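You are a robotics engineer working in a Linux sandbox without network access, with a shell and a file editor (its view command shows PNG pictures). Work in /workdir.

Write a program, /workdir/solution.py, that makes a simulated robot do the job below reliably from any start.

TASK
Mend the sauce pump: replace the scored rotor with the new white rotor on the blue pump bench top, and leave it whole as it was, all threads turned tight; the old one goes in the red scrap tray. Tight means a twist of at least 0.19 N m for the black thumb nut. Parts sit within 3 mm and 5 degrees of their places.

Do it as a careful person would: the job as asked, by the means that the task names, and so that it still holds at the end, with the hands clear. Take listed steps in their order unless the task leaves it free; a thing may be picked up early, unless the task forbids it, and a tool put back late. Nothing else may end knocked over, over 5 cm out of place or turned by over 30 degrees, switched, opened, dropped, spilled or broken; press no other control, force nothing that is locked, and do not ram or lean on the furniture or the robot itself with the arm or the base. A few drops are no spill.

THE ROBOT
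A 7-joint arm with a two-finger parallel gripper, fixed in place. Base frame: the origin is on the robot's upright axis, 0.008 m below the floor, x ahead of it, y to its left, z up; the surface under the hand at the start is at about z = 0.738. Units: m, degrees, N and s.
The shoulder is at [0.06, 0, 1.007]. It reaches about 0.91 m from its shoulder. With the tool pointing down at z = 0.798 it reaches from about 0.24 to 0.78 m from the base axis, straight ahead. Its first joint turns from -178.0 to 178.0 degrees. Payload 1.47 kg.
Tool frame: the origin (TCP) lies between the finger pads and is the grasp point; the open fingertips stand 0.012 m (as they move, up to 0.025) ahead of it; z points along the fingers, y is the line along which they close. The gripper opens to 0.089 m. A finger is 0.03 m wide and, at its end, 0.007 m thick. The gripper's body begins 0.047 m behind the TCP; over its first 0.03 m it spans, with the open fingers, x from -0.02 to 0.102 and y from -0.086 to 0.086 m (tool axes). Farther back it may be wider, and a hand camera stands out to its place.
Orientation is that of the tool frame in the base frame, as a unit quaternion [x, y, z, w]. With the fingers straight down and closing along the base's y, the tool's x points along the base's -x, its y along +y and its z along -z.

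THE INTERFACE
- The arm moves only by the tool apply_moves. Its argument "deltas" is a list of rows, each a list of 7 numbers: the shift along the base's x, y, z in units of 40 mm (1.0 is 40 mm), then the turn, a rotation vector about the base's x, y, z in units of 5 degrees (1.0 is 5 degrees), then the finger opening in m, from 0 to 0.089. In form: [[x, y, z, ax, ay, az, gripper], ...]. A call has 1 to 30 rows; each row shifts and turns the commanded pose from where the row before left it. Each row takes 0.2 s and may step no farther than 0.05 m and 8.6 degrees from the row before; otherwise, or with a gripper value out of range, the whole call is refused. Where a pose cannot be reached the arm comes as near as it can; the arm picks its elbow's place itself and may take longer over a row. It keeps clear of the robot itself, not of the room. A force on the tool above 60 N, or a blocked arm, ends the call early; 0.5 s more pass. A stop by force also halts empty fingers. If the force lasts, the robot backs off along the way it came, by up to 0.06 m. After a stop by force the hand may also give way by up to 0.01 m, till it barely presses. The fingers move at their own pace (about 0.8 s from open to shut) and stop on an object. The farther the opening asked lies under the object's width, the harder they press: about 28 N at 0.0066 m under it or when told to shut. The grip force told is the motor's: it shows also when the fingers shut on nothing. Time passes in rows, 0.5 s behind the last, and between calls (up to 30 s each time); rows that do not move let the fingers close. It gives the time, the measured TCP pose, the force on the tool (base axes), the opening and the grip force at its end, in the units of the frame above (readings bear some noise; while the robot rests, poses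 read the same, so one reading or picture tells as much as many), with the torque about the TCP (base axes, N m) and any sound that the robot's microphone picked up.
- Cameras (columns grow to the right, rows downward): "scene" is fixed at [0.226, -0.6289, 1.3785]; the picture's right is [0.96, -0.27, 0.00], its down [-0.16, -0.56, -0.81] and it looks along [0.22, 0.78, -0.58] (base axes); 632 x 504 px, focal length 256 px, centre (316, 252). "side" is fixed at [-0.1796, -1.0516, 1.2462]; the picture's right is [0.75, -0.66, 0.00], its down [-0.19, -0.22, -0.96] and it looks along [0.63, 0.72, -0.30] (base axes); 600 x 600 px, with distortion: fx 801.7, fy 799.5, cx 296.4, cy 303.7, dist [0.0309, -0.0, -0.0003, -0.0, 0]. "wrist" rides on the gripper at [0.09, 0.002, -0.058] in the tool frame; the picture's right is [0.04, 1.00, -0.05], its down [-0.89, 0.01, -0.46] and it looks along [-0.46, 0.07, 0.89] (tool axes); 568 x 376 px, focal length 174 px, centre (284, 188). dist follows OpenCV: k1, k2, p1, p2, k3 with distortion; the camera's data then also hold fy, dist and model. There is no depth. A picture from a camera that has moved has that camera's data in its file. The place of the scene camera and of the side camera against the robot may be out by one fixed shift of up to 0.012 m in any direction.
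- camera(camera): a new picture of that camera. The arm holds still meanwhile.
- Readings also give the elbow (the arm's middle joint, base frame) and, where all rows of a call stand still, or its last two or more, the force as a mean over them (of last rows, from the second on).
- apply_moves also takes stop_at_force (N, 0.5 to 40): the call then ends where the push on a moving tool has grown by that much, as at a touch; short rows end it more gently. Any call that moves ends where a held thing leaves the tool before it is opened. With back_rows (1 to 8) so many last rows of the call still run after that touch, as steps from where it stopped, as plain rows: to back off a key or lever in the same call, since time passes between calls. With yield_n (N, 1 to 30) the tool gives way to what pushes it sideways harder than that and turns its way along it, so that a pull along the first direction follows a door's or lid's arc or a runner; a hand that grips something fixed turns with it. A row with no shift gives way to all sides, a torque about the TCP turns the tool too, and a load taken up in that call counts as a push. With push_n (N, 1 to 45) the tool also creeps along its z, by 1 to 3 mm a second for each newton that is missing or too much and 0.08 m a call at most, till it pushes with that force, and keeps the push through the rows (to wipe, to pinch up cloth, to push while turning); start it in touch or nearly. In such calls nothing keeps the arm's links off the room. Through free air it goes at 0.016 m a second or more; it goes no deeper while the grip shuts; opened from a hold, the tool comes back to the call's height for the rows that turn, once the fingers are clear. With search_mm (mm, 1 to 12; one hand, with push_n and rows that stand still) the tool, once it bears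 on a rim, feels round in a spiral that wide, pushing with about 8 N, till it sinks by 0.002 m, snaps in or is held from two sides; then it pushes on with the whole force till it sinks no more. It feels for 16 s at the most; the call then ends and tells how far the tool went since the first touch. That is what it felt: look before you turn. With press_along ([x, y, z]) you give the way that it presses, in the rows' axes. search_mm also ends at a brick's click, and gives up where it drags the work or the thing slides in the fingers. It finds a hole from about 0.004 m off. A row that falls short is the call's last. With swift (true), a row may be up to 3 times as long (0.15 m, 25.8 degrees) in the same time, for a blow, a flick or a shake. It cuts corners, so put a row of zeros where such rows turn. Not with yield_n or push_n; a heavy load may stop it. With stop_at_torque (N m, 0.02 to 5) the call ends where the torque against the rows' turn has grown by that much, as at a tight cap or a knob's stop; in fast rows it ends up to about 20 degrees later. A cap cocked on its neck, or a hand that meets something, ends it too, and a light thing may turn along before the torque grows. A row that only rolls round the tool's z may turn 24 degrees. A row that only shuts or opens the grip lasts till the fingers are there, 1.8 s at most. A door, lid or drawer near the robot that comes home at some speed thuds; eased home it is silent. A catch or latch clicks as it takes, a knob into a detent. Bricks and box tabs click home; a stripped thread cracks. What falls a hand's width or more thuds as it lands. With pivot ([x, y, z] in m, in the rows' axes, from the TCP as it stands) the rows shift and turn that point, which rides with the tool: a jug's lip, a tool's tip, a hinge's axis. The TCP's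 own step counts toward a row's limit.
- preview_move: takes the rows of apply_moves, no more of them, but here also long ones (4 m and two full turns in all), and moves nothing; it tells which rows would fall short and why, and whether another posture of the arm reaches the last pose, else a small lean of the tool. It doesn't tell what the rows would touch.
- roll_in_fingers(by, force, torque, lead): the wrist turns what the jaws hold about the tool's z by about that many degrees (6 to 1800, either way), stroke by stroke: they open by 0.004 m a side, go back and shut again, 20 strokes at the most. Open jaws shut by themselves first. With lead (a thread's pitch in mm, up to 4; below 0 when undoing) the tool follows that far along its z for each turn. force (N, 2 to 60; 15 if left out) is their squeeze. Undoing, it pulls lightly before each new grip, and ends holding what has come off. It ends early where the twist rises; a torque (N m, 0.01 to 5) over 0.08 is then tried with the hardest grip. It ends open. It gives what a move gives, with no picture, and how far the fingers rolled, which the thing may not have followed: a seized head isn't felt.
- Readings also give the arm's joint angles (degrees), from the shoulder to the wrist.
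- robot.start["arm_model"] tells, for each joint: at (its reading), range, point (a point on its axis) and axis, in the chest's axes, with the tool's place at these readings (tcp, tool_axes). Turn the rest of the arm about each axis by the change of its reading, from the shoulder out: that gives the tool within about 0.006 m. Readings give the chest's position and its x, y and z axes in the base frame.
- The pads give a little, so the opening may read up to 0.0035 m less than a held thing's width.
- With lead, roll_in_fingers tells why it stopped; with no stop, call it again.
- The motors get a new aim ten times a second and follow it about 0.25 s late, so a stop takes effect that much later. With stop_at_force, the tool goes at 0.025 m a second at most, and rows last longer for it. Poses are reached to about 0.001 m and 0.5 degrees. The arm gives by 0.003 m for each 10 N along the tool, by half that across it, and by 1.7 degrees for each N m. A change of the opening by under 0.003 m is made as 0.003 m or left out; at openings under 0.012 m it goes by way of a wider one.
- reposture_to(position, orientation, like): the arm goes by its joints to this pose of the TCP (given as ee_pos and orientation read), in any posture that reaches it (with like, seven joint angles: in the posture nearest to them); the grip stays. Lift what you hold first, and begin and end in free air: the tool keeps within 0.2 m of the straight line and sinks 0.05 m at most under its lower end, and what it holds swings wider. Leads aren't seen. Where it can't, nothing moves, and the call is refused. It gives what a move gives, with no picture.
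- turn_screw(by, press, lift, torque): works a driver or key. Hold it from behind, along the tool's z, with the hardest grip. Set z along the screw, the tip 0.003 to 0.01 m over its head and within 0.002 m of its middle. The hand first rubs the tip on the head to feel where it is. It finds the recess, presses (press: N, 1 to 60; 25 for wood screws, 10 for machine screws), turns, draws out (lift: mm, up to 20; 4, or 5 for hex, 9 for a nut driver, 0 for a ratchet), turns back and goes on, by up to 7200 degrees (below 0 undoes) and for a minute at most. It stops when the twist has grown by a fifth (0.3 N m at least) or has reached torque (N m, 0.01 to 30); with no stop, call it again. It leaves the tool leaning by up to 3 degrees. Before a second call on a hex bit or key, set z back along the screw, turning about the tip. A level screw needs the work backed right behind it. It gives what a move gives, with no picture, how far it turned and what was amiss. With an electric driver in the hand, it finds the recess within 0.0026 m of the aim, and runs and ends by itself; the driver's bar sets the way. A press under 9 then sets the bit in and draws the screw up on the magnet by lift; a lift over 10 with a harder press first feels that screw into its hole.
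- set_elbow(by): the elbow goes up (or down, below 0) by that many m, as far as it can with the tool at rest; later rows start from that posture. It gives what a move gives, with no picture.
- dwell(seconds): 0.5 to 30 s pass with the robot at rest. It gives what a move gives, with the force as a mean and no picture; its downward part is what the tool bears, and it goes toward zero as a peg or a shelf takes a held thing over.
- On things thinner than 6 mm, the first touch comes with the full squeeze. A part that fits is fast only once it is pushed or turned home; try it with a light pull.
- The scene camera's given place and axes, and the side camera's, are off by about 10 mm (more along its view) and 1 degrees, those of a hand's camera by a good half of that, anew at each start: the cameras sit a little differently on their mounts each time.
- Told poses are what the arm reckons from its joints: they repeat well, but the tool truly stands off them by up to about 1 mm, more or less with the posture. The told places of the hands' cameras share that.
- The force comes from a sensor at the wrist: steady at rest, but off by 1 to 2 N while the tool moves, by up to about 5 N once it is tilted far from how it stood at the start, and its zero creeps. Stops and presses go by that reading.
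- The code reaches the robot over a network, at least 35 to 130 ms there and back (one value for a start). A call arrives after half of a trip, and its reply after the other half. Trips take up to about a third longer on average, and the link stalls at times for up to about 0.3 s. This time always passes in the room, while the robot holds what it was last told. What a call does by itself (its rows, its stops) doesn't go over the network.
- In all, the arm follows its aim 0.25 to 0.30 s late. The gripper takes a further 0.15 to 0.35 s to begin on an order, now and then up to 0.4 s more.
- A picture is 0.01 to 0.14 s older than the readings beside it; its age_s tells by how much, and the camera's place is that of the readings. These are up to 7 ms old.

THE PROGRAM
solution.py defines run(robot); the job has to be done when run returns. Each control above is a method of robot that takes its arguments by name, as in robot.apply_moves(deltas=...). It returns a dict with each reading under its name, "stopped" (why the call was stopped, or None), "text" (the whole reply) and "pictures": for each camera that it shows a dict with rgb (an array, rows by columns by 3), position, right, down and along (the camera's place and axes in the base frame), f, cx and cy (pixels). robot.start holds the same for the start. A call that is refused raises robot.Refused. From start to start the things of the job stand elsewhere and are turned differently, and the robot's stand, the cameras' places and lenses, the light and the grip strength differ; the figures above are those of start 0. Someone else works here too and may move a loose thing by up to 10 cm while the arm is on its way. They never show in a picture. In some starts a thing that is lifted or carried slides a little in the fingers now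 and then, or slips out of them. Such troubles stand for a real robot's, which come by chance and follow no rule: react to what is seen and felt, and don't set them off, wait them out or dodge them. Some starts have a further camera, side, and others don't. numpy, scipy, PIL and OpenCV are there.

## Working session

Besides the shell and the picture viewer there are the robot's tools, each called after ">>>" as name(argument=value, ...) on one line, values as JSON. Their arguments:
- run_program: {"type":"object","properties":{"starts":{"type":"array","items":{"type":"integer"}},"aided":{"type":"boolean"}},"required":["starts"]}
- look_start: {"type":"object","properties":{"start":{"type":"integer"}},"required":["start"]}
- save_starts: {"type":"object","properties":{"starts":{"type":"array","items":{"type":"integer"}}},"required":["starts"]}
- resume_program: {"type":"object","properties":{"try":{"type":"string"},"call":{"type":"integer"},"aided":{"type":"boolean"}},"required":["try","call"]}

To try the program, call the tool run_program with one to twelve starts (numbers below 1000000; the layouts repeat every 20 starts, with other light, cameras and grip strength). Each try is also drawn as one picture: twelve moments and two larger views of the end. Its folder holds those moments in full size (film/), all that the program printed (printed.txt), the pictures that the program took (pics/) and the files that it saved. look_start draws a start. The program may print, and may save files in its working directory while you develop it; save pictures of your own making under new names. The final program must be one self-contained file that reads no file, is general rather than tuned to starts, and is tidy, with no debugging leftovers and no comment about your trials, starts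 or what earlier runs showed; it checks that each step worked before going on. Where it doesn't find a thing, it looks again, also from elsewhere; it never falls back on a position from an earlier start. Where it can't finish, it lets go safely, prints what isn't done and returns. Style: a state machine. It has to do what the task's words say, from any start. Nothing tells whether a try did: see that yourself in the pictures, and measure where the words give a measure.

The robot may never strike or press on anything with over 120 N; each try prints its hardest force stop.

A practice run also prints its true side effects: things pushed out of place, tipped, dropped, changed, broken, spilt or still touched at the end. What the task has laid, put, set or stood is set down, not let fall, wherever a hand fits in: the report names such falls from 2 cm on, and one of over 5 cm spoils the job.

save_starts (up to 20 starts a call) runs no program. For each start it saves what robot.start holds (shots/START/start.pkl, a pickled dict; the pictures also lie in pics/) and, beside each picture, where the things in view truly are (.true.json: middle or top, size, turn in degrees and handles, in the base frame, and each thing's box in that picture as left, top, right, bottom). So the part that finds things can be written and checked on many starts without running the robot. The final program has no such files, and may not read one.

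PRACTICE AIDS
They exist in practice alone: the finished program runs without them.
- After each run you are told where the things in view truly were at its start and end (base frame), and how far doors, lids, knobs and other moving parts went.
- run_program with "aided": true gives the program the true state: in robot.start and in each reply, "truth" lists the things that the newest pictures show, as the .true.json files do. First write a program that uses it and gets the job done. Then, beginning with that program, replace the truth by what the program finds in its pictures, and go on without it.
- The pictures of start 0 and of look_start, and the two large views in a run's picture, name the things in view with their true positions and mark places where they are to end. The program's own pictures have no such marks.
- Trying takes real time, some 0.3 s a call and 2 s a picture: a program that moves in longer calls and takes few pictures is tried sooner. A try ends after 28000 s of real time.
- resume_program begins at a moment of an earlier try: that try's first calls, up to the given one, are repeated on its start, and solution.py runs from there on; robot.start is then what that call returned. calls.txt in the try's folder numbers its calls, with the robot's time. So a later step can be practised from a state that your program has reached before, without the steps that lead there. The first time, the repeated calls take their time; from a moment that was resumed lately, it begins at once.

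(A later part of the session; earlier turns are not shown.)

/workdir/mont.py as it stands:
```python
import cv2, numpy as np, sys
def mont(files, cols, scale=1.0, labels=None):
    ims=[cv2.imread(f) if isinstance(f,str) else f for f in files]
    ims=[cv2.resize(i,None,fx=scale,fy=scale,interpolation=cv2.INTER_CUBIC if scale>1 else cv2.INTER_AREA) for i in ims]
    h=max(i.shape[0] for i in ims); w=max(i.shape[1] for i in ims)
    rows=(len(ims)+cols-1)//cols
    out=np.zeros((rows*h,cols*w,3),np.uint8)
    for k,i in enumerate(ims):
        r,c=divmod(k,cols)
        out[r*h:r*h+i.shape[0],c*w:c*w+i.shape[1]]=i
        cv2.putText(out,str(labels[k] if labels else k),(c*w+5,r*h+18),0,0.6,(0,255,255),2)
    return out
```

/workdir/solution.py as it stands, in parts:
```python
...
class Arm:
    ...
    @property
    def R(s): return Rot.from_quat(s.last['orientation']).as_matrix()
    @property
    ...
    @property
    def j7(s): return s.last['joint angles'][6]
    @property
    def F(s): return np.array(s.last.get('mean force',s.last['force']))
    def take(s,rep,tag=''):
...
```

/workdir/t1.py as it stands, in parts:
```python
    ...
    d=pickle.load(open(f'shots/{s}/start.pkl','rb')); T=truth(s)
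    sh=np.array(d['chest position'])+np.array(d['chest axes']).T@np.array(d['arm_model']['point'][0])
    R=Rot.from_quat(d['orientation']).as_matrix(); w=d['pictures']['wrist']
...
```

```bash
mkdir -p /workdir/src && cd /workdir && cat > src/a_head.py <<'EOF'
"""Replaces the scored rotor of the sauce pump and closes the pump again.

Lengths are in metres, angles in degrees, forces in newtons; positions are in the base frame.
"""
from dataclasses import dataclass, field, replace

import cv2
import numpy as np
from scipy import ndimage
from scipy.optimize import least_squares
from scipy.spatial.transform import Rotation

UP = np.array([0.0, 0.0, 1.0])


# ---------------------------------------------------------------- geometry

def wrap(angle, period=360.0):
    return (angle + period / 2) % period - period / 2


def heading(angle):
    """Level unit vector that points along an angle."""
    return np.array([np.cos(np.radians(angle)), np.sin(np.radians(angle)), 0.0])


def bearing(vector):
    return float(np.degrees(np.arctan2(vector[1], vector[0])))


def span(vector):
    """Level length of a vector."""
    return float(np.hypot(vector[0], vector[1]))


def at_height(point, z):
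    return np.array([point[0], point[1], z], float)


def turn_matrix(vector):
    return Rotation.from_rotvec(np.asarray(vector, float), degrees=True).as_matrix()


def turn_vector(matrix):
    return Rotation.from_matrix(matrix).as_rotvec(degrees=True)


def tool_axes(yaw, lean=(0.0, 0.0, 0.0)):
    """Tool pointing down, with its camera behind it as seen along yaw, then leaned by a level turn."""
    return turn_matrix(lean) @ np.column_stack([-heading(yaw), heading(yaw + 90), -UP])


def yaw_and_lean(axes):
    sine = np.cross(-UP, axes[:, 2])
    size = np.linalg.norm(sine)
    lean = sine / size * np.degrees(np.arcsin(min(size, 1.0))) if size > 1e-9 else np.zeros(3)
    return bearing(-(turn_matrix(-lean) @ axes)[:, 0]), lean


def fingertip(opening):
    """How far the fingertips stand ahead of the TCP; the fingers swing on links as they close."""
    return np.sqrt(0.055 ** 2 - (opening / 2 - 0.009) ** 2) - 0.030


EOF
cat > src/b_arm.py <<'EOF'
# ---------------------------------------------------------------- the arm

class Arm:
    """Turns goals into rows and keeps track of the commanded pose."""

    WIDE = 0.089
    REACH = 0.638  # from the shoulder to the wrist, a little short of stretched

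    def __init__(self, robot):
        self.robot = robot
        self.reading = robot.dwell(seconds=0.5)
        chest = np.array(self.reading["chest position"])
        self.shoulder = chest + np.array(self.reading["chest axes"]).T @ robot.start["arm_model"]["point"][0]
        self.grip = min(self.opening, self.WIDE)
        self.heard = ""
        self.aim, self.aim_axes = self.position, self.axes

    @property
    def position(self):
        return np.array(self.reading["ee_pos"])

    @property
    def axes(self):
        return Rotation.from_quat(self.reading["orientation"]).as_matrix()

    @property
    def yaw(self):
        return yaw_and_lean(self.axes)[0]

    @property
    def opening(self):
        return self.reading["opening"]

    @property
    def force(self):
        return np.array(self.reading.get("mean force", self.reading["force"]))

    @property
    def wrist(self):
        """Roll of the hand against the arm's plane; at 0 the camera is on the far side."""
        joint = self.reading["joint angles"][6]
        return joint + wrap(self.wrist_for(self.position, self.yaw) - joint)

    def azimuth(self, point):
        return bearing(point - self.shoulder)

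    def radius(self, point):
        return span(point - self.shoulder)

    def wrist_for(self, point, yaw):
        return wrap(self.azimuth(point) + 180 - yaw)

    def yaw_for(self, point, wrist):
        return wrap(self.azimuth(point) + 180 - wrist)

    def outward(self, point, angle):
        """The lean that points the fingers away from the robot by an angle."""
        return heading(self.azimuth(point) - 90) * angle

    def lean_to_reach(self, point):
        """The least outward lean with which the TCP gets to a point, or None."""
        for angle in range(0, 31):
            sine, cosine = np.sin(np.radians(angle)), np.cos(np.radians(angle))
            out = self.radius(point) - 0.247 * sine - 0.076 * cosine
            up = point[2] - self.shoulder[2] + 0.247 * cosine - 0.076 * sine
            if np.hypot(out, up) <= self.REACH:
                return angle
        return None

    def send(self, rows, **options):
        """Runs rows of (shift, turn, opening); tells whether a touch or the like ended them."""
        for first in range(0, len(rows), 30):
            part = rows[first:first + 30]
            deltas = [[*map(float, np.divide(shift, 0.04)), *map(float, np.divide(turn, 5.0)), float(opening)]
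                      for shift, turn, opening in part]
            self.reading = self.robot.apply_moves(deltas=deltas, **options)
            self.heard += str(self.reading.get("heard", ""))
            stopped = bool(self.reading["stopped"])
            for shift, turn, _ in part:
                self.aim, self.aim_axes = self.aim + shift, turn_matrix(turn) @ self.aim_axes
            if stopped or "push_n" in options or "yield_n" in options:
                self.aim, self.aim_axes = self.position, self.axes
            elif np.linalg.norm(self.force) < 2.5:
                self.aim = self.aim + 0.4 * (self.position - self.aim)
                self.aim_axes = turn_matrix(0.4 * turn_vector(self.axes @ self.aim_axes.T)) @ self.aim_axes
            if stopped:
                return True
        return False

    def still(self, count):
        return [(np.zeros(3), np.zeros(3), self.grip)] * count

    def go(self, point=None, yaw=None, lean=None, grip=None, step=0.03, rest=0, **options):
        """Moves the TCP to a point, round the robot's axis and without unwinding the wrist.

        The tool ends upright unless a lean is given or needed to reach the point.
        """
        point = self.aim if point is None else np.asarray(point, float)
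        from_yaw, from_lean = yaw_and_lean(self.aim_axes)
        if lean is None:
            lean = self.outward(point, self.lean_to_reach(point) or 0)
        if grip is not None:
            self.grip = grip
        swing = wrap(self.azimuth(point) - self.azimuth(self.aim))
        turn = 0.0 if yaw is None else wrap(yaw - from_yaw)
        wrist = self.wrist + swing - turn
        if abs(wrist) > 180:
            turn += wrist - wrap(wrist)
        length = np.linalg.norm(point - self.aim) * (1 + abs(swing) / 360)
        count = int(np.ceil(max(1, length / step, np.hypot(turn, np.linalg.norm(lean - from_lean)) / 7.5)))
        rows, last, last_axes = [], self.aim, self.aim_axes
        for share in np.arange(1, count + 1) / count:
            radius = self.radius(self.aim) + share * (self.radius(point) - self.radius(self.aim))
            place = at_height(self.shoulder + radius * heading(self.azimuth(self.aim) + share * swing),
                              self.aim[2] + share * (point[2] - self.aim[2]))
            axes = tool_axes(from_yaw + share * turn, from_lean + share * (lean - from_lean))
            rows.append((place - last, turn_vector(axes @ last_axes.T), self.grip))
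            last, last_axes = place, axes
        return self.send(rows + self.still(rest), **options)

    def shift(self, by, step=0.03, rest=0, **options):
        """Moves the TCP along a straight line, keeping the tool's orientation."""
        count = int(np.ceil(max(1, np.linalg.norm(by) / step)))
        return self.send([(np.divide(by, count), np.zeros(3), self.grip)] * count + self.still(rest), **options)

    def rolling(self, by, rise=0.0, step=22.0):
        """Rows that roll the hand, anticlockwise as seen from above."""
        count = int(np.ceil(max(1, abs(by) / step)))
        return [(UP * rise / count, -self.aim_axes[:, 2] * by / count, self.grip)] * count

    def jaws(self, opening, rest=2):
        self.grip = opening
        self.send(self.still(rest))


EOF
cat > src/dev.py <<'EOF'
# ---------------------------------------------------------------- DEV ONLY
import pickle as _pickle, builtins as _b, sys as _sys, time as _time
np.set_printoptions(suppress=True, linewidth=200)
_log = open('log.txt', 'w')
def log(*a):
    _log.write(' '.join(str(x) for x in a) + '\n'); _log.flush()
def print(*a):
    _b.print(*a); log('PRINT', *a)
def _where():
    f = _sys._getframe(2); names = []
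    while f and len(names) < 5:
        if f.f_code.co_name not in ('send', 'run', '<module>', '_run', '<listcomp>'): names.append(f.f_code.co_name)
        if f.f_code.co_name == 'run': break
        f = f.f_back
    return '<'.join(names[:4])
class Spy:
    def __init__(s, robot):
        s.r = robot; s.start = robot.start; s.Refused = robot.Refused; s.n = 0; s.calls = 0; s.last = robot.start; s.truth = robot.start.get('truth') or []
        s.all = {}
    def __getattr__(s, name):
        fn = getattr(s.r, name)
        def call(**k):
            rep = fn(**k); s.calls += 1
            w = _where()
            if name == 'camera':
                s.n += 1
                d = dict(rep['pictures'][k['camera']]); d['truth'] = rep.get('truth'); d['where'] = w; d['camera'] = k['camera']; d['call'] = s.calls
                for key in ('ee_pos', 'orientation', 'opening', 'clock'): d[key] = s.last.get(key)
                _pickle.dump(d, open(f'p_{s.n:03d}.pkl', 'wb'))
                s.truth = rep.get('truth') or []
                log(f'#{s.calls} PIC {s.n}', w)
            elif 'ee_pos' in rep:
                s.last = rep
                R = Rotation.from_quat(rep['orientation']).as_matrix(); y, l = yaw_and_lean(R)
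                t = [x for x in rep['text'].split('\n') if not x.startswith(('chest', 'elbow', 'joints allow', 'orientation', 'joint angles', 'clock', 'ee_pos', 'force', 'torque', 'opening', 'gripper_f', 'mean force'))]
                opt = {a: b for a, b in k.items() if a != 'deltas'}
                log(f'#{s.calls} t{rep["clock"]:.0f}', w, (np.array(rep['ee_pos']) * 1e3).round(1), 'F', np.round(rep.get('mean force', rep['force']), 1), 'Tz', rep['torque'][2],
                    'op %.1f/%.0f' % (rep['opening'] * 1e3, rep['gripper_force']), 'yaw %.1f lean %.1f J3 %.0f J7 %.0f' % (y, np.linalg.norm(l), rep['joint angles'][2], rep['joint angles'][6]), opt or '', ' | '.join(t)[:160])
            return rep
        return call
EOF
cat > src/x1.py <<'EOF'
def run(robot):
    robot = Spy(robot)
    T = robot.start['truth']
    get = lambda n: [t for t in T if t['name'] == n]
    tray = np.array(get('red scrap tray')[0]['centre']); c = np.array(get('pump cover')[0]['centre']); z0 = tray[2] - 0.015
    arm = Arm(robot)
    p = at_height(arm.shoulder + 0.52 * heading(arm.azimuth(tray)), 1.09)
    arm.go(at_height(arm.aim, 1.09))
    arm.go(p, arm.yaw_for(p, 0), arm.outward(p, 25), step=0.04, grip=arm.WIDE)
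    robot.camera(camera='wrist')
    p = at_height(c, z0 + 0.27) - 0.09 * heading(arm.azimuth(c))
    arm.go(p, arm.yaw_for(p, 0)); robot.camera(camera='wrist')
    p = at_height(c, z0 + 0.20)
    for w in (-120, -40, 40, 120):
        arm.go(p, arm.yaw_for(p, w), rest=2); robot.camera(camera='wrist')
    yaw = get('pump cover')[0]['yaw']
    for y in sorted((yaw, yaw + 180), key=lambda y: -arm.wrist_for(p, y)):
        q = at_height(c + 0.084 * heading(y), z0 + 0.175)
        arm.go(q, y, rest=2); robot.camera(camera='wrist')
    arm.go(at_height(c, z0 + 0.175), grip=0)
    arm.go(at_height(c, z0 + 0.150), rest=3)
    arm.shift(-0.02 * UP, step=0.001, stop_at_force=2.5)
    arm.reading = robot.dwell(seconds=0.5)
    log('TOUCH', arm.position[2] - z0, arm.force)
    arm.shift(0.06 * UP)
EOF
cat > build.sh <<'EOF'
#!/bin/bash
# usage: build.sh files...
cd /workdir/src; cat "$@" > ../solution.py; python -m py_compile ../solution.py && wc -l ../solution.py
EOF
chmod +x build.sh; ./build.sh a_head.py b_arm.py dev.py x1.py
```

```text
264 ../solution.py
```

>>> run_program(starts=[41,42,43,44,45,46], aided=true)

```text
start 41: the program ran to its end; ended at 40 s after 23 calls; force stops 0; side effects: none; picture: runs/015_start41/film.png
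truly, at the start (base frame, m): white rotor middle [0.564, 0.101, 0.752], turned -119.0 degrees; pump cover middle [0.404, 0.383, 0.844], turned -41.0 degrees; black thumb nut middle [0.341, 0.439, 0.847], turned -41.0 degrees; black thumb nut middle [0.467, 0.327, 0.848], turned 117.0 degrees; scrap tray top [0.4, 0.208, 0.741], turned -12.0 degrees; red scrap tray middle [0.4, 0.208, 0.752], turned -12.0 degrees
truly, at the end (base frame, m): white rotor middle [0.564, 0.101, 0.752], turned -119.0 degrees; pump cover middle [0.404, 0.383, 0.844], turned -41.0 degrees; black thumb nut middle [0.341, 0.439, 0.847], turned -41.0 degrees; black thumb nut middle [0.467, 0.327, 0.848], turned 117.0 degrees; scrap tray top [0.4, 0.208, 0.741], turned -12.0 degrees; red scrap tray middle [0.4, 0.208, 0.752], turned -12.0 degrees; leaflet middle [0.657, 0.524, 0.87], turned -50.0 degrees

start 42: the program crashed; ended at 0 s after 0 calls; force stops 0; side effects: none; picture: runs/015_start42/film.png
truly, at the start (base frame, m): white rotor middle [0.537, 0.145, 0.739], turned 57.0 degrees; pump cover middle [0.586, 0.349, 0.83], turned -49.0 degrees; black thumb nut middle [0.531, 0.412, 0.834], turned -49.0 degrees; black thumb nut middle [0.641, 0.285, 0.834], turned -49.0 degrees; scrap tray top [0.69, 0.145, 0.728], turned 111.0 degrees
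truly, at the end (base frame, m): white rotor middle [0.537, 0.145, 0.739], turned 57.0 degrees; pump cover middle [0.586, 0.349, 0.83], turned -49.0 degrees; black thumb nut middle [0.531, 0.412, 0.834], turned -49.0 degrees; black thumb nut middle [0.641, 0.285, 0.834], turned -49.0 degrees; scrap tray top [0.69, 0.145, 0.728], turned 111.0 degrees
Traceback (most recent call last):
  File "solution.py", line 244, in run
    tray = np.array(get('red scrap tray')[0]['centre']); c = np.array(get('pump cover')[0]['centre']); z0 = tray[2] - 0.015
                    ~~~~~~~~~~~~~~~~~~~~~^^^
IndexError: list index out of range

start 43: the program crashed; ended at 0 s after 0 calls; force stops 0; side effects: none; picture: runs/015_start43/film.png
truly, at the start (base frame, m): white rotor middle [0.059, -0.726, 0.746], turned 52.0 degrees; pump cover middle [0.379, -0.499, 0.837], turned -129.0 degrees; black thumb nut middle [0.431, -0.433, 0.841], turned -129.0 degrees; black thumb nut middle [0.326, -0.564, 0.843], turned -152.0 degrees; scrap tray top [0.25, -0.62, 0.735], turned -30.0 degrees
truly, at the end (base frame, m): white rotor middle [0.059, -0.726, 0.746], turned 52.0 degrees; pump cover middle [0.379, -0.499, 0.837], turned -129.0 degrees; black thumb nut middle [0.431, -0.433, 0.841], turned -129.0 degrees; black thumb nut middle [0.326, -0.564, 0.843], turned -152.0 degrees; scrap tray top [0.25, -0.62, 0.735], turned -30.0 degrees
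Traceback (most recent call last):
  File "solution.py", line 244, in run
    tray = np.array(get('red scrap tray')[0]['centre']); c = np.array(get('pump cover')[0]['centre']); z0 = tray[2] - 0.015
                    ~~~~~~~~~~~~~~~~~~~~~^^^
IndexError: list index out of range

start 44: the program crashed; ended at 0 s after 0 calls; force stops 0; side effects: none; picture: runs/015_start44/film.png
truly, at the start (base frame, m): white rotor middle [0.335, 0.571, 0.741], turned 101.0 degrees; pump cover middle [0.153, 0.636, 0.833], turned -5.0 degrees; black thumb nut middle [0.07, 0.643, 0.836], turned -5.0 degrees; black thumb nut middle [0.237, 0.629, 0.839], turned -24.0 degrees; scrap tray top [0.493, 0.528, 0.73], turned 3.0 degrees
truly, at the end (base frame, m): white rotor middle [0.335, 0.571, 0.741], turned 101.0 degrees; pump cover middle [0.153, 0.636, 0.833], turned -5.0 degrees; black thumb nut middle [0.07, 0.643, 0.836], turned -5.0 degrees; black thumb nut middle [0.237, 0.629, 0.839], turned -24.0 degrees; scrap tray top [0.493, 0.528, 0.73], turned 3.0 degrees
Traceback (most recent call last):
  File "solution.py", line 244, in run
    tray = np.array(get('red scrap tray')[0]['centre']); c = np.array(get('pump cover')[0]['centre']); z0 = tray[2] - 0.015
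                    ~~~~~~~~~~~~~~~~~~~~~^^^
IndexError: list index out of range

start 45: the program crashed; ended at 0 s after 0 calls; force stops 0; side effects: none; picture: runs/015_start45/film.png
truly, at the start (base frame, m): white rotor middle [0.093, -0.75, 0.74], turned 119.0 degrees; pump cover middle [0.378, -0.553, 0.831], turned -138.0 degrees; black thumb nut middle [0.44, -0.498, 0.837], turned 111.0 degrees; black thumb nut middle [0.315, -0.609, 0.835], turned -138.0 degrees; scrap tray top [0.151, -0.625, 0.729], turned 35.0 degrees
truly, at the end (base frame, m): white rotor middle [0.093, -0.75, 0.74], turned 119.0 degrees; pump cover middle [0.378, -0.553, 0.831], turned -138.0 degrees; black thumb nut middle [0.44, -0.498, 0.837], turned 111.0 degrees; black thumb nut middle [0.315, -0.609, 0.835], turned -138.0 degrees; scrap tray top [0.151, -0.625, 0.729], turned 35.0 degrees
Traceback (most recent call last):
  File "solution.py", line 244, in run
    tray = np.array(get('red scrap tray')[0]['centre']); c = np.array(get('pump cover')[0]['centre']); z0 = tray[2] - 0.015
                    ~~~~~~~~~~~~~~~~~~~~~^^^
IndexError: list index out of range

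start 46: the program ran to its end; ended at 40 s after 23 calls; force stops 0; side effects: none; picture: runs/015_start46/film.png
truly, at the start (base frame, m): white rotor middle [0.482, -0.002, 0.754], turned 141.0 degrees; pump cover middle [0.65, 0.061, 0.846], turned -89.0 degrees; black thumb nut middle [0.648, 0.145, 0.849], turned -89.0 degrees; black thumb nut middle [0.652, -0.023, 0.849], turned -89.0 degrees; scrap tray top [0.627, -0.162, 0.743], turned 137.0 degrees; red scrap tray middle [0.627, -0.162, 0.754], turned 137.0 degrees
truly, at the end (base frame, m): white rotor middle [0.482, -0.002, 0.754], turned 141.0 degrees; pump cover middle [0.65, 0.061, 0.846], turned -89.0 degrees; black thumb nut middle [0.648, 0.145, 0.849], turned -89.0 degrees; black thumb nut middle [0.652, -0.023, 0.849], turned -89.0 degrees; scrap tray top [0.627, -0.162, 0.743], turned 137.0 degrees; leaflet middle [0.898, 0.027, 0.872], turned -87.0 degrees; red scrap tray middle [0.627, -0.162, 0.754], turned 137.0 degrees
```

```bash
cd /workdir; sed -i "s/get('red scrap tray')\[0\]\['centre'\]/get('scrap tray')[0]['top']/; s/z0 = tray\[2\] - 0.015/z0 = tray[2] - 0.004/" src/x1.py && ./build.sh a_head.py b_arm.py dev.py x1.py; cat runs/015_start46/log.txt | cut -c1-200
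cat > sh.py <<'EOF'
# sh.py out scale cols spec...   spec = run:idx,idx  ; optional env BOX
import sys,pickle,os,cv2
from mont import *
sc=float(sys.argv[1]); cols=int(sys.argv[2]); ims=[];lab=[]
box=[int(v) for v in os.environ.get('BOX','0,0,2000,2000').split(',')]
for spec in sys.argv[3:]:
    r,ix=spec.split(':')
    for i in ix.split(','):
        ims.append(pickle.load(open(f'runs/{r}/p_{int(i):03d}.pkl','rb'))['rgb'][box[1]:box[3],box[0]:box[2],::-1].copy()); lab.append(r.split('start')[1]+':'+i)
cv2.imwrite('v/a.png',mont(ims,cols,sc,lab))
EOF
python sh.py 0.7 4 015_start41:1,2,3,4,5,6,7,8 015_start46:1,2,3,4,5,6,7,8
```

```text
264 ../solution.py
#1 t1 __init__ [ 456.3 -192.9 1085.4] F [-0.  0.  0.] Tz 0.0 op 88.8/0 yaw -0.0 lean 0.1 J3 17 J7 152 {'seconds': 0.5} 
#2 t2 go [ 456.4 -192.9 1090.1] F [ 0.1 -0.2  0.3] Tz 0.0 op 88.8/0 yaw -0.0 lean 0.0 J3 17 J7 152  
#3 t7 go [ 560.4 -142.7 1090.1] F [-0.1 -0.3  0.3] Tz 0.01 op 88.8/0 yaw 164.2 lean 24.9 J3 8 J7 -2  
#4 PIC 1 
#5 t10 go [ 559.9   52.5 1009.3] F [ 0.3 -0.1  0.5] Tz 0.0 op 88.8/0 yaw -174.3 lean 0.2 J3 20 J7 2  
#6 PIC 2 
#7 t14 go [650.6  60.5 939.5] F [-0.2 -0.1 -0.1] Tz 0.0 op 88.8/0 yaw -54.2 lean 0.3 J3 34 J7 -110  
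#8 PIC 3 
#9 t17 go [650.7  60.7 938.9] F [-0.4  0.   0.2] Tz 0.0 op 88.8/0 yaw -134.1 lean 0.1 J3 20 J7 -34  
#10 PIC 4 
#11 t21 go [650.3  60.2 939.3] F [-0.2 -0.1  0. ] Tz 0.0 op 88.8/0 yaw 145.8 lean 0.1 J3 7 J7 42  
#12 PIC 5 
#13 t24 go [650.5  60.5 939.4] F [-0.2 -0.   0.1] Tz 0.01 op 88.8/0 yaw 65.9 lean 0.1 J3 -3 J7 119  
#14 PIC 6 
#15 t26 go [649.  144.8 914.2] F [-0.1  0.2  0. ] Tz 0.0 op 88.8/0 yaw 91.1 lean 0.3 J3 3 J7 103  
#16 PIC 7 
#17 t32 go [652.3 -23.  914.4] F [-0.1  0.  -0.2] Tz 0.0 op 88.8/0 yaw -89.0 lean 0.2 J3 29 J7 -84  
#18 PIC 8 
#19 t34 go [649.9  61.  913.9] F [-0.2  0.3  0. ] Tz 0.0 op 0.0/21 yaw -88.8 lean 0.2 J3 30 J7 -76  
#20 t35 go [650.1  60.9 888.8] F [-0.1 -0.1 -0.2] Tz 0.01 op 0.0/21 yaw -88.8 lean 0.2 J3 29 J7 -75  
#21 t38 shift [650.   61.3 879.9] F [0.1 0.1 0.4] Tz 0.0 op 0.0/22 yaw -88.8 lean 0.2 J3 29 J7 -75 {'stop_at_force': 2.5} stopped in row 13: the force on the tool changed by as much as was asked; the 
#22 t39  [650.1  61.3 880. ] F [-0.  -0.   0.4] Tz 0.0 op 0.0/22 yaw -88.8 lean 0.2 J3 29 J7 -75 {'seconds': 0.5} 
TOUCH 0.14100000000000001 [-0.04 -0.04  0.39]
#23 t40 shift [649.9  61.9 939.4] F [-0.2  0.  -0.4] Tz 0.0 op 0.0/21 yaw -88.8 lean 0.2 J3 30 J7 -76  
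```

View /workdir/v/a.png

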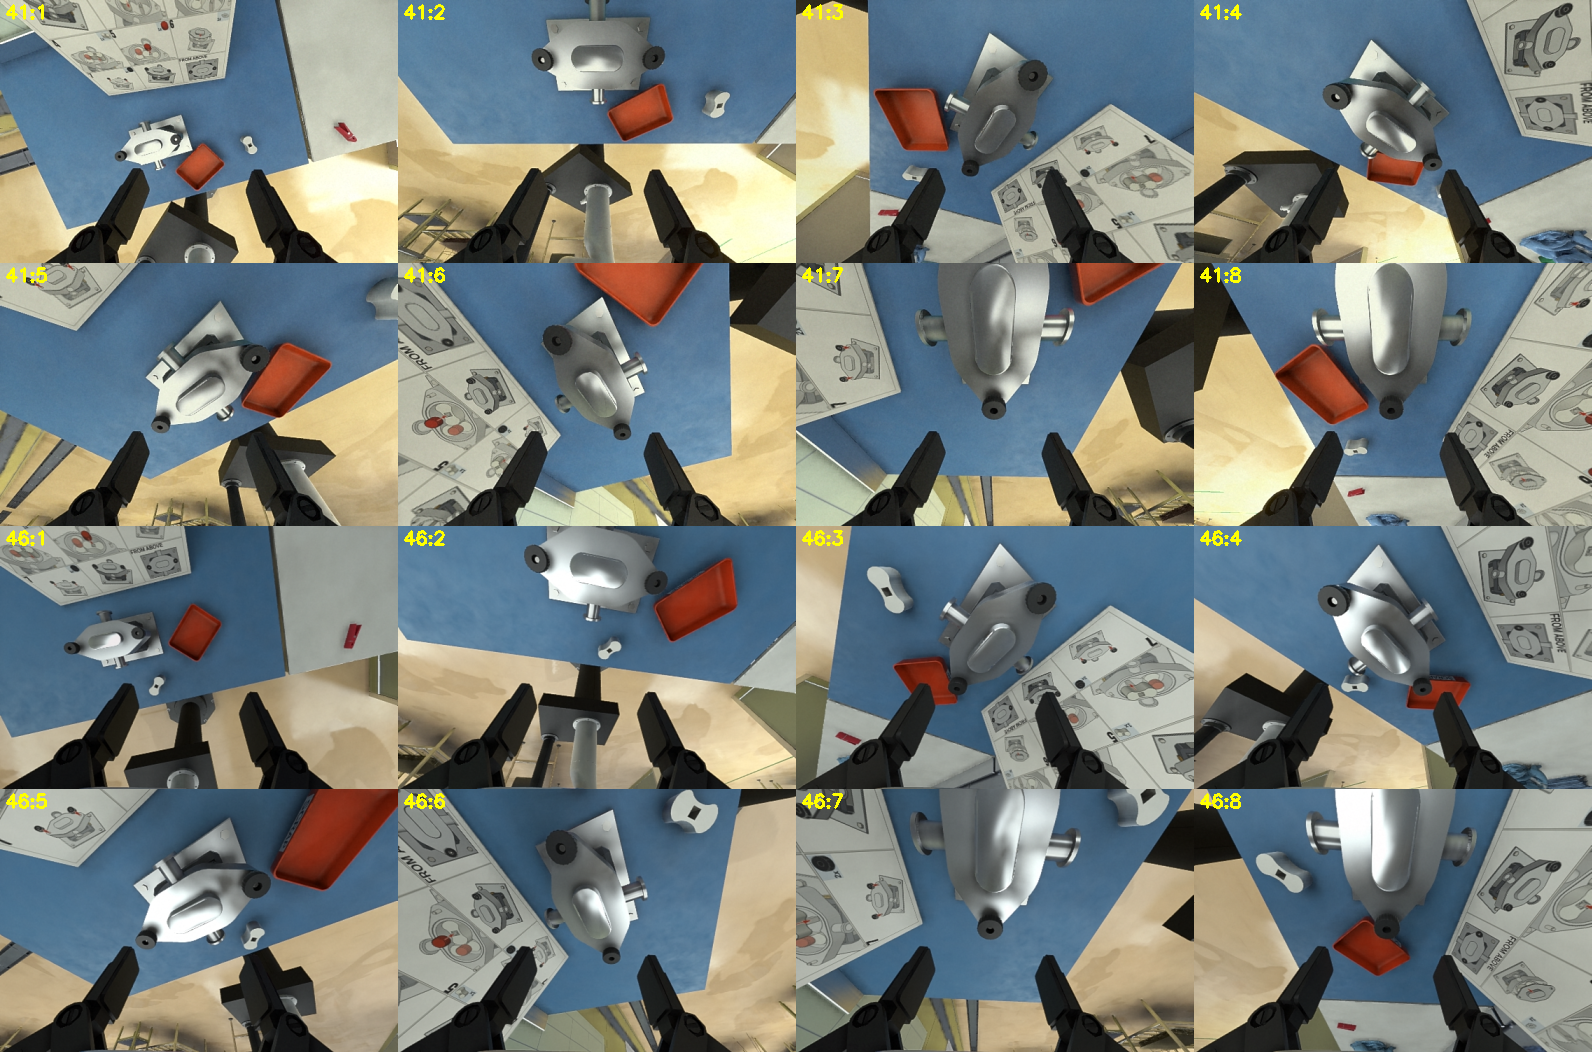

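```bash
cd /workdir && sed -i "s/- 0.09 \* heading/- 0.03 * heading/" src/x1.py && ./build.sh a_head.py b_arm.py dev.py x1.py
```

```text
264 ../solution.py
```

>>> run_program(starts=[40,42,43,44,45,47,48,49,50,51,52,53], aided=true)

```text
start 40: the program ran to its end; ended at 40 s after 23 calls; force stops 0; side effects: none; picture: runs/016_start40/film.png
truly, at the start (base frame, m): white rotor middle [0.569, -0.164, 0.753], turned 20.0 degrees; pump cover middle [0.691, -0.149, 0.845], turned -93.0 degrees; black thumb nut middle [0.696, -0.065, 0.849], turned 20.0 degrees; black thumb nut middle [0.687, -0.233, 0.849], turned 127.0 degrees; scrap tray top [0.564, -0.389, 0.742], turned 124.0 degrees; red scrap tray middle [0.564, -0.389, 0.753], turned 124.0 degrees
truly, at the end (base frame, m): white rotor middle [0.569, -0.164, 0.753], turned 20.0 degrees; pump cover middle [0.691, -0.149, 0.845], turned -93.0 degrees; black thumb nut middle [0.696, -0.065, 0.849], turned 20.0 degrees; black thumb nut middle [0.687, -0.233, 0.849], turned 127.0 degrees; scrap tray top [0.564, -0.389, 0.742], turned 124.0 degrees; leaflet middle [0.932, -0.144, 0.871], turned -111.0 degrees; red scrap tray middle [0.564, -0.389, 0.753], turned 124.0 degrees

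start 42: the program ran to its end; ended at 41 s after 23 calls; force stops 0; side effects: none; picture: runs/016_start42/film.png
truly, at the start (base frame, m): white rotor middle [0.537, 0.145, 0.739], turned 57.0 degrees; pump cover middle [0.586, 0.349, 0.83], turned -49.0 degrees; black thumb nut middle [0.531, 0.412, 0.834], turned -49.0 degrees; black thumb nut middle [0.641, 0.285, 0.834], turned -49.0 degrees; scrap tray top [0.69, 0.145, 0.728], turned 111.0 degrees
truly, at the end (base frame, m): white rotor middle [0.537, 0.145, 0.739], turned 57.0 degrees; pump cover middle [0.586, 0.349, 0.83], turned -49.0 degrees; black thumb nut middle [0.531, 0.412, 0.834], turned -49.0 degrees; black thumb nut middle [0.641, 0.285, 0.834], turned -49.0 degrees; scrap tray top [0.69, 0.145, 0.728], turned 111.0 degrees; leaflet middle [0.742, 0.572, 0.856], turned -59.0 degrees; red scrap tray middle [0.69, 0.145, 0.739], turned 111.0 degrees

start 43: the program ran to its end; ended at 40 s after 23 calls; force stops 0; side effects: none; picture: runs/016_start43/film.png
truly, at the start (base frame, m): white rotor middle [0.059, -0.726, 0.746], turned 52.0 degrees; pump cover middle [0.379, -0.499, 0.837], turned -129.0 degrees; black thumb nut middle [0.431, -0.433, 0.841], turned -129.0 degrees; black thumb nut middle [0.326, -0.564, 0.843], turned -152.0 degrees; scrap tray top [0.25, -0.62, 0.735], turned -30.0 degrees
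truly, at the end (base frame, m): white rotor middle [0.059, -0.726, 0.746], turned 52.0 degrees; pump cover middle [0.379, -0.499, 0.837], turned -129.0 degrees; black thumb nut middle [0.431, -0.433, 0.841], turned -129.0 degrees; black thumb nut middle [0.326, -0.564, 0.843], turned -152.0 degrees; scrap tray top [0.25, -0.62, 0.735], turned -30.0 degrees; red scrap tray middle [0.25, -0.62, 0.746], turned -30.0 degrees; leaflet middle [0.624, -0.628, 0.863], turned -112.0 degrees

start 44: the program ran to its end; ended at 42 s after 23 calls; force stops 0; side effects: none; picture: runs/016_start44/film.png
truly, at the start (base frame, m): white rotor middle [0.335, 0.571, 0.741], turned 101.0 degrees; pump cover middle [0.153, 0.636, 0.833], turned -5.0 degrees; black thumb nut middle [0.07, 0.643, 0.836], turned -5.0 degrees; black thumb nut middle [0.237, 0.629, 0.839], turned -24.0 degrees; scrap tray top [0.493, 0.528, 0.73], turned 3.0 degrees
truly, at the end (base frame, m): white rotor middle [0.335, 0.571, 0.741], turned 101.0 degrees; pump cover middle [0.153, 0.636, 0.833], turned -5.0 degrees; black thumb nut middle [0.07, 0.643, 0.836], turned -5.0 degrees; black thumb nut middle [0.237, 0.629, 0.839], turned -24.0 degrees; scrap tray top [0.493, 0.528, 0.73], turned 3.0 degrees; leaflet middle [0.281, 0.922, 0.859], turned -7.0 degrees; red scrap tray middle [0.493, 0.528, 0.741], turned 3.0 degrees

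start 45: the program ran to its end; ended at 40 s after 23 calls; force stops 0; side effects: none; picture: runs/016_start45/film.png
truly, at the start (base frame, m): white rotor middle [0.093, -0.75, 0.74], turned 119.0 degrees; pump cover middle [0.378, -0.553, 0.831], turned -138.0 degrees; black thumb nut middle [0.44, -0.498, 0.837], turned 111.0 degrees; black thumb nut middle [0.315, -0.609, 0.835], turned -138.0 degrees; scrap tray top [0.151, -0.625, 0.729], turned 35.0 degrees
truly, at the end (base frame, m): white rotor middle [0.093, -0.75, 0.74], turned 119.0 degrees; pump cover middle [0.378, -0.553, 0.831], turned -138.0 degrees; black thumb nut middle [0.44, -0.498, 0.837], turned 111.0 degrees; black thumb nut middle [0.315, -0.609, 0.835], turned -138.0 degrees; scrap tray top [0.151, -0.625, 0.729], turned 35.0 degrees; leaflet middle [0.453, -0.751, 0.857], turned -140.0 degrees; red scrap tray middle [0.151, -0.625, 0.74], turned 35.0 degrees

start 47: the program ran to its end; ended at 41 s after 23 calls; force stops 0; side effects: none; picture: runs/016_start47/film.png
truly, at the start (base frame, m): white rotor middle [0.643, 0.121, 0.746], turned 99.0 degrees; pump cover middle [0.508, 0.387, 0.837], turned -39.0 degrees; black thumb nut middle [0.443, 0.44, 0.843], turned 162.0 degrees; black thumb nut middle [0.573, 0.334, 0.841], turned -39.0 degrees; scrap tray top [0.523, 0.199, 0.735], turned 180.0 degrees
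truly, at the end (base frame, m): white rotor middle [0.643, 0.121, 0.746], turned 99.0 degrees; pump cover middle [0.508, 0.387, 0.837], turned -39.0 degrees; black thumb nut middle [0.443, 0.44, 0.843], turned 162.0 degrees; black thumb nut middle [0.573, 0.334, 0.841], turned -39.0 degrees; scrap tray top [0.523, 0.199, 0.735], turned 180.0 degrees; red scrap tray middle [0.523, 0.199, 0.746], turned 180.0 degrees; leaflet middle [0.708, 0.626, 0.864], turned -40.0 degrees

start 48: the program ran to its end; ended at 41 s after 23 calls; force stops 0; side effects: none; picture: runs/016_start48/film.png
truly, at the start (base frame, m): white rotor middle [0.561, -0.435, 0.743], turned 73.0 degrees; pump cover middle [0.56, 0.006, 0.835], turned -89.0 degrees; black thumb nut middle [0.558, 0.09, 0.838], turned -89.0 degrees; black thumb nut middle [0.562, -0.078, 0.838], turned -89.0 degrees; scrap tray top [0.459, -0.208, 0.732], turned -27.0 degrees; red scrap tray middle [0.459, -0.208, 0.743], turned -27.0 degrees
truly, at the end (base frame, m): white rotor middle [0.561, -0.435, 0.743], turned 73.0 degrees; pump cover middle [0.56, 0.006, 0.835], turned -89.0 degrees; black thumb nut middle [0.558, 0.09, 0.838], turned -89.0 degrees; black thumb nut middle [0.562, -0.078, 0.838], turned -89.0 degrees; scrap tray top [0.459, -0.208, 0.732], turned -27.0 degrees; leaflet middle [0.8, 0.098, 0.861], turned -84.0 degrees; red scrap tray middle [0.459, -0.208, 0.743], turned -27.0 degrees

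start 49: the program ran to its end; ended at 39 s after 23 calls; force stops 0; side effects: none; picture: runs/016_start49/film.png
truly, at the start (base frame, m): white rotor middle [0.587, 0.156, 0.739], turned 35.0 degrees; pump cover middle [0.542, 0.301, 0.831], turned -51.0 degrees; black thumb nut middle [0.489, 0.366, 0.835], turned -150.0 degrees; black thumb nut middle [0.594, 0.235, 0.834], turned -51.0 degrees; scrap tray top [0.441, 0.204, 0.728], turned -57.0 degrees; red scrap tray middle [0.441, 0.204, 0.739], turned -57.0 degrees
truly, at the end (base frame, m): white rotor middle [0.587, 0.156, 0.739], turned 35.0 degrees; pump cover middle [0.542, 0.301, 0.831], turned -51.0 degrees; black thumb nut middle [0.489, 0.366, 0.835], turned -150.0 degrees; black thumb nut middle [0.594, 0.235, 0.834], turned -51.0 degrees; scrap tray top [0.441, 0.204, 0.728], turned -57.0 degrees; red scrap tray middle [0.441, 0.204, 0.739], turned -57.0 degrees; leaflet middle [0.671, 0.55, 0.857], turned -51.0 degrees

start 50: the program ran to its end; ended at 39 s after 23 calls; force stops 0; side effects: none; picture: runs/016_start50/film.png
truly, at the start (base frame, m): white rotor middle [0.301, -0.495, 0.738], turned -18.0 degrees; pump cover middle [0.456, -0.493, 0.829], turned -136.0 degrees; black thumb nut middle [0.517, -0.434, 0.833], turned -136.0 degrees; black thumb nut middle [0.396, -0.551, 0.833], turned -136.0 degrees; scrap tray top [0.168, -0.667, 0.727], turned 116.0 degrees; red scrap tray middle [0.168, -0.667, 0.738], turned 116.0 degrees
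truly, at the end (base frame, m): white rotor middle [0.301, -0.495, 0.738], turned -18.0 degrees; pump cover middle [0.456, -0.493, 0.829], turned -136.0 degrees; black thumb nut middle [0.517, -0.434, 0.833], turned -136.0 degrees; black thumb nut middle [0.396, -0.551, 0.833], turned -136.0 degrees; scrap tray top [0.168, -0.667, 0.727], turned 116.0 degrees; leaflet middle [0.6, -0.716, 0.855], turned -145.0 degrees; red scrap tray middle [0.168, -0.667, 0.738], turned 116.0 degrees

start 51: the program ran to its end; ended at 40 s after 23 calls; force stops 0; side effects: none; picture: runs/016_start51/film.png
truly, at the start (base frame, m): white rotor middle [0.761, 0.094, 0.745], turned 81.0 degrees; pump cover middle [0.542, 0.382, 0.836], turned -50.0 degrees; black thumb nut middle [0.488, 0.447, 0.84], turned -50.0 degrees; black thumb nut middle [0.596, 0.318, 0.84], turned -50.0 degrees; scrap tray top [0.603, 0.186, 0.734], turned -133.0 degrees; red scrap tray middle [0.603, 0.186, 0.745], turned -133.0 degrees
truly, at the end (base frame, m): white rotor middle [0.761, 0.094, 0.745], turned 81.0 degrees; pump cover middle [0.542, 0.382, 0.836], turned -50.0 degrees; black thumb nut middle [0.488, 0.447, 0.84], turned -50.0 degrees; black thumb nut middle [0.596, 0.318, 0.84], turned -50.0 degrees; scrap tray top [0.603, 0.186, 0.734], turned -133.0 degrees; leaflet middle [0.758, 0.453, 0.863], turned -38.0 degrees; red scrap tray middle [0.603, 0.186, 0.745], turned -133.0 degrees

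start 52: the program ran to its end; ended at 40 s after 23 calls; force stops 0; side effects: none; picture: runs/016_start52/film.png
truly, at the start (base frame, m): white rotor middle [0.246, 0.642, 0.751], turned 131.0 degrees; pump cover middle [0.077, 0.632, 0.842], turned 3.0 degrees; black thumb nut middle [-0.007, 0.627, 0.846], turned 3.0 degrees; black thumb nut middle [0.16, 0.636, 0.848], turned -132.0 degrees; scrap tray top [0.386, 0.567, 0.74], turned -139.0 degrees
truly, at the end (base frame, m): white rotor middle [0.246, 0.642, 0.751], turned 131.0 degrees; pump cover middle [0.077, 0.632, 0.842], turned 3.0 degrees; black thumb nut middle [-0.007, 0.627, 0.846], turned 3.0 degrees; black thumb nut middle [0.16, 0.636, 0.848], turned -132.0 degrees; scrap tray top [0.386, 0.567, 0.74], turned -139.0 degrees; leaflet middle [0.138, 0.895, 0.868], turned 15.0 degrees; red scrap tray middle [0.386, 0.567, 0.751], turned -139.0 degrees

start 53: the program ran to its end; ended at 40 s after 23 calls; force stops 0; side effects: none; picture: runs/016_start53/film.png
truly, at the start (base frame, m): white rotor middle [0.362, 0.353, 0.755], turned -45.0 degrees; pump cover middle [0.307, 0.578, 0.846], turned -43.0 degrees; black thumb nut middle [0.246, 0.635, 0.852], turned -175.0 degrees; black thumb nut middle [0.369, 0.521, 0.851], turned 40.0 degrees; scrap tray top [0.495, 0.42, 0.744], turned 80.0 degrees
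truly, at the end (base frame, m): white rotor middle [0.362, 0.353, 0.755], turned -45.0 degrees; pump cover middle [0.307, 0.578, 0.846], turned -43.0 degrees; black thumb nut middle [0.246, 0.635, 0.852], turned -175.0 degrees; black thumb nut middle [0.369, 0.521, 0.851], turned 40.0 degrees; red scrap tray middle [0.495, 0.42, 0.755], turned 80.0 degrees; leaflet middle [0.401, 0.864, 0.873], turned -31.0 degrees
```

```bash
cd /workdir && python -c "
import pickle,cv2,numpy as np
from mont import *
def crop(f,x,y,r):
    im=pickle.load(open(f,'rb'))['rgb'][:,:,::-1]
    c=im[max(0,y-r):y+r,max(0,x-r):x+r]
    c=(255*(c/255.)**0.7).astype(np.uint8)
    return cv2.resize(c,None,fx=200/r,fy=200/r,interpolation=cv2.INTER_CUBIC)
R='runs/002_start0/';Q='runs/008_start0/'
ims=[crop(R+'p_g.pkl',302,306,25),crop(R+'p_b.pkl',276,90,45),crop(R+'p_e.pkl',274,245,45),crop(R+'p_d.pkl',155,145,40),crop(Q+'p_d.pkl',274,250,45),crop(Q+'p_f.pkl',268,80,80),crop(Q+'p_h.pkl',274,255,70),crop(Q+'p_h.pkl',240,170,45)]
cv2.imwrite('v/a.png',mont(ims,4,1.0))
"
```

```text
(no output)
```

View /workdir/v/a.png

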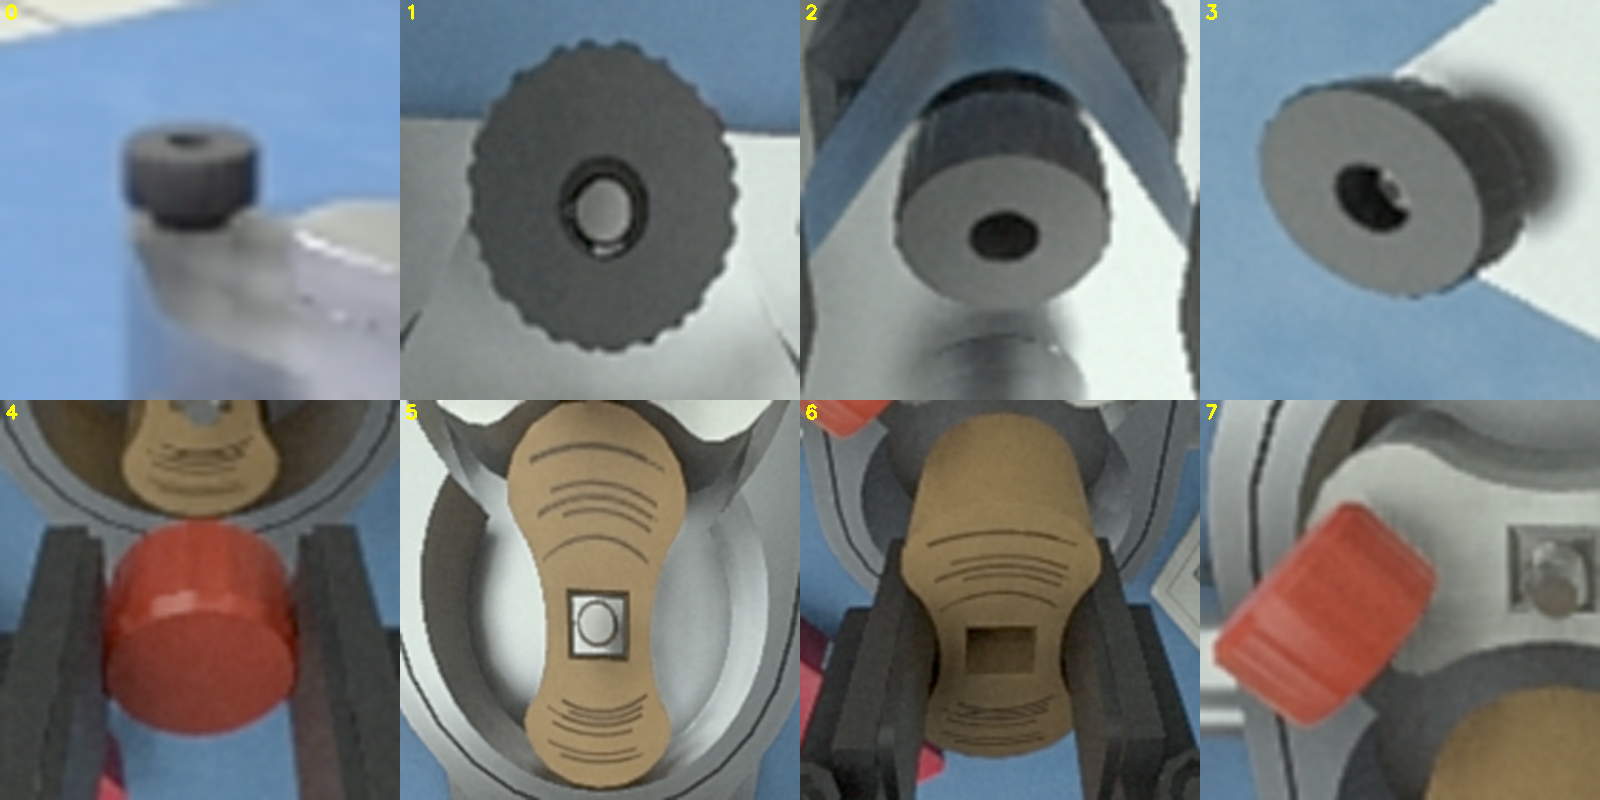

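```bash
cd /workdir && cat > src/c_view.py <<'EOF'
# ---------------------------------------------------------------- pictures

def hand_boxes(opening):
    """The fingers, knuckles, body and camera as boxes: (low corner, high corner) in the tool frame."""
    half, tip = opening / 2, fingertip(opening)
    boxes = [((-0.040, -0.062, -0.200), (0.040, 0.062, -0.072)),
             ((0.040, -0.030, -0.140), (0.120, 0.030, -0.045))]
    for side in (-1, 1):
        for width, thick, top, bottom in ((0.016, 0.008, tip - 0.020, tip), (0.016, 0.013, tip - 0.045, tip - 0.020),
                                          (0.016, 0.026, tip - 0.065, tip - 0.045), (0.020, 0.042, -0.110, tip - 0.065)):
            inner, outer = sorted((side * half, side * (half + thick)))
            boxes.append(((-width, inner, top), (width, outer, bottom)))
    return boxes


def box_corners(low, high):
    return np.array([[x, y, z] for x in (low[0], high[0]) for y in (low[1], high[1]) for z in (low[2], high[2])])


class View:
    """A picture with its camera's pose. The mount is a correction of that pose: a shift and a turn."""

    def __init__(self, picture, mount=np.zeros(6), hand=None):
        self.rgb = picture["rgb"].astype(np.float32)
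        self.focal, self.centre = picture["f"], np.array([picture["cx"], picture["cy"]]) - 0.5
        self.told_place = np.array(picture["position"], float)
        self.told_axes = np.column_stack([picture["right"], picture["down"], picture["along"]])
        self.remount(mount)
        self.clear = np.ones(self.rgb.shape[:2], np.float32)
        if hand is not None:
            self.hide_hand(*hand)

    def remount(self, mount):
        self.place = self.told_place + self.told_axes @ mount[:3]
        self.axes = self.told_axes @ turn_matrix(mount[3:])

    def hide_hand(self, position, axes, opening):
        body, _, *fingers = hand_boxes(opening)
        for box in [body] + fingers:
            pixels = self.project(position + box_corners(*box) @ axes.T)
            cv2.fillConvexPoly(self.clear, cv2.convexHull(np.clip(pixels, -5000, 5000).astype(np.int32)), 0.0)

    def project(self, points):
        local = (points - self.place) @ self.axes
        return local[..., :2] / np.maximum(local[..., 2:], 1e-3) * self.focal + self.centre

    def on_level(self, pixels, z):
        """Where the rays through pixels meet the level plane at height z."""
        flat = (np.asarray(pixels, float) - self.centre) / self.focal
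        rays = np.concatenate([flat, np.ones_like(flat[..., :1])], -1) @ self.axes.T
        return self.place + rays * (z - self.place[2]) / np.minimum(rays[..., 2:], -1e-3)

    @staticmethod
    def sample(image, pixels):
        grid = pixels.reshape(-1, pixels.shape[-2], 2).astype(np.float32)
        return cv2.remap(image, grid, None, cv2.INTER_LINEAR).reshape(pixels.shape[:-1] + image.shape[2:])

    def colours(self, points):
        """The colours seen at points, and which of these points are in plain view."""
        pixels = self.project(points)
        return self.sample(self.rgb, pixels), self.sample(self.clear, pixels) > 0.99


def level_grid(centre, reach, step):
    """Points of a level square round a centre; x grows along the first index."""
    ticks = np.arange(-reach, reach + step / 2, step)
    x, y = np.meshgrid(ticks, ticks, indexing="ij")
    return centre + np.stack([x, y, np.zeros_like(x)], -1)


EOF
cat > lab.py <<'EOF'
import pickle,glob,json,sys,cv2,numpy as np,os
from mont import mont
_src=''.join(open(f'/workdir/src/{n}').read() for n in ['a_head.py','b_arm.py','c_view.py','d_shapes.py'] if os.path.exists(f'/workdir/src/{n}'))
exec(_src)
np.set_printoptions(suppress=True,linewidth=200,precision=4)
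def load(run,i): return pickle.load(open(f'runs/{run}/p_{i:03d}.pkl' if isinstance(i,int) else f'runs/{run}/p_{i}.pkl','rb'))
def hand(d): return (np.array(d['ee_pos']),Rotation.from_quat(d['orientation']).as_matrix(),d['opening'])
def view(d,mount=np.zeros(6)): return View(d,mount,hand(d) if d.get('camera','wrist')=='wrist' else None)
def tr(d,name): return [t for t in d['truth'] if t['name']==name]
def bgr(v): return np.ascontiguousarray(np.clip(v,0,255).astype(np.uint8)[:,:,::-1])
def show(ims,cols,sc=1,labels=None): cv2.imwrite('v/a.png',mont(ims,cols,sc,labels))
EOF
python - <<'EOF'
from lab import *
ims=[]
for r,i in [('015_start41',3),('016_start42',5),('016_start48',7),('008_start0','d'),('008_start0','g'),('008_start0','i')]:
    v=view(load(r,i)); im=bgr(v.rgb)
    cs,_=cv2.findContours((v.clear<.5).astype(np.uint8),cv2.RETR_LIST,cv2.CHAIN_APPROX_NONE); cv2.drawContours(im,cs,-1,(0,255,0),1); ims.append(im)
def rect(r,i,c,yaw,reach,step):
    v=view(load(r,i)); g=level_grid(np.zeros(3),reach,step).transpose(1,0,2)[::-1]@turn_matrix([0,0,yaw]).T+c
    im=bgr(v.colours(g)[0]); n=im.shape[0]
    for k in np.arange(-10,11)*0.01:
        p=int(round(n/2+k/step))
        im[::6,p:p+1]=(0,255,255); im[p:p+1,::6]=(0,255,255)
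    return im
ims.append(rect('008_start0','f',np.array([.69,-.172,.834]),-93,0.04,0.00015)[80:-80])
ims.append(rect('008_start0','e',np.array([.621,.13,.744]),177,0.113,0.0004)[100:-100])
ims.append(rect('002_start0','b',np.array([.691,-.149,.8405]),-93,0.113,0.0004)[100:-100])
show(ims,3)
EOF
```

```text
(no output)
```

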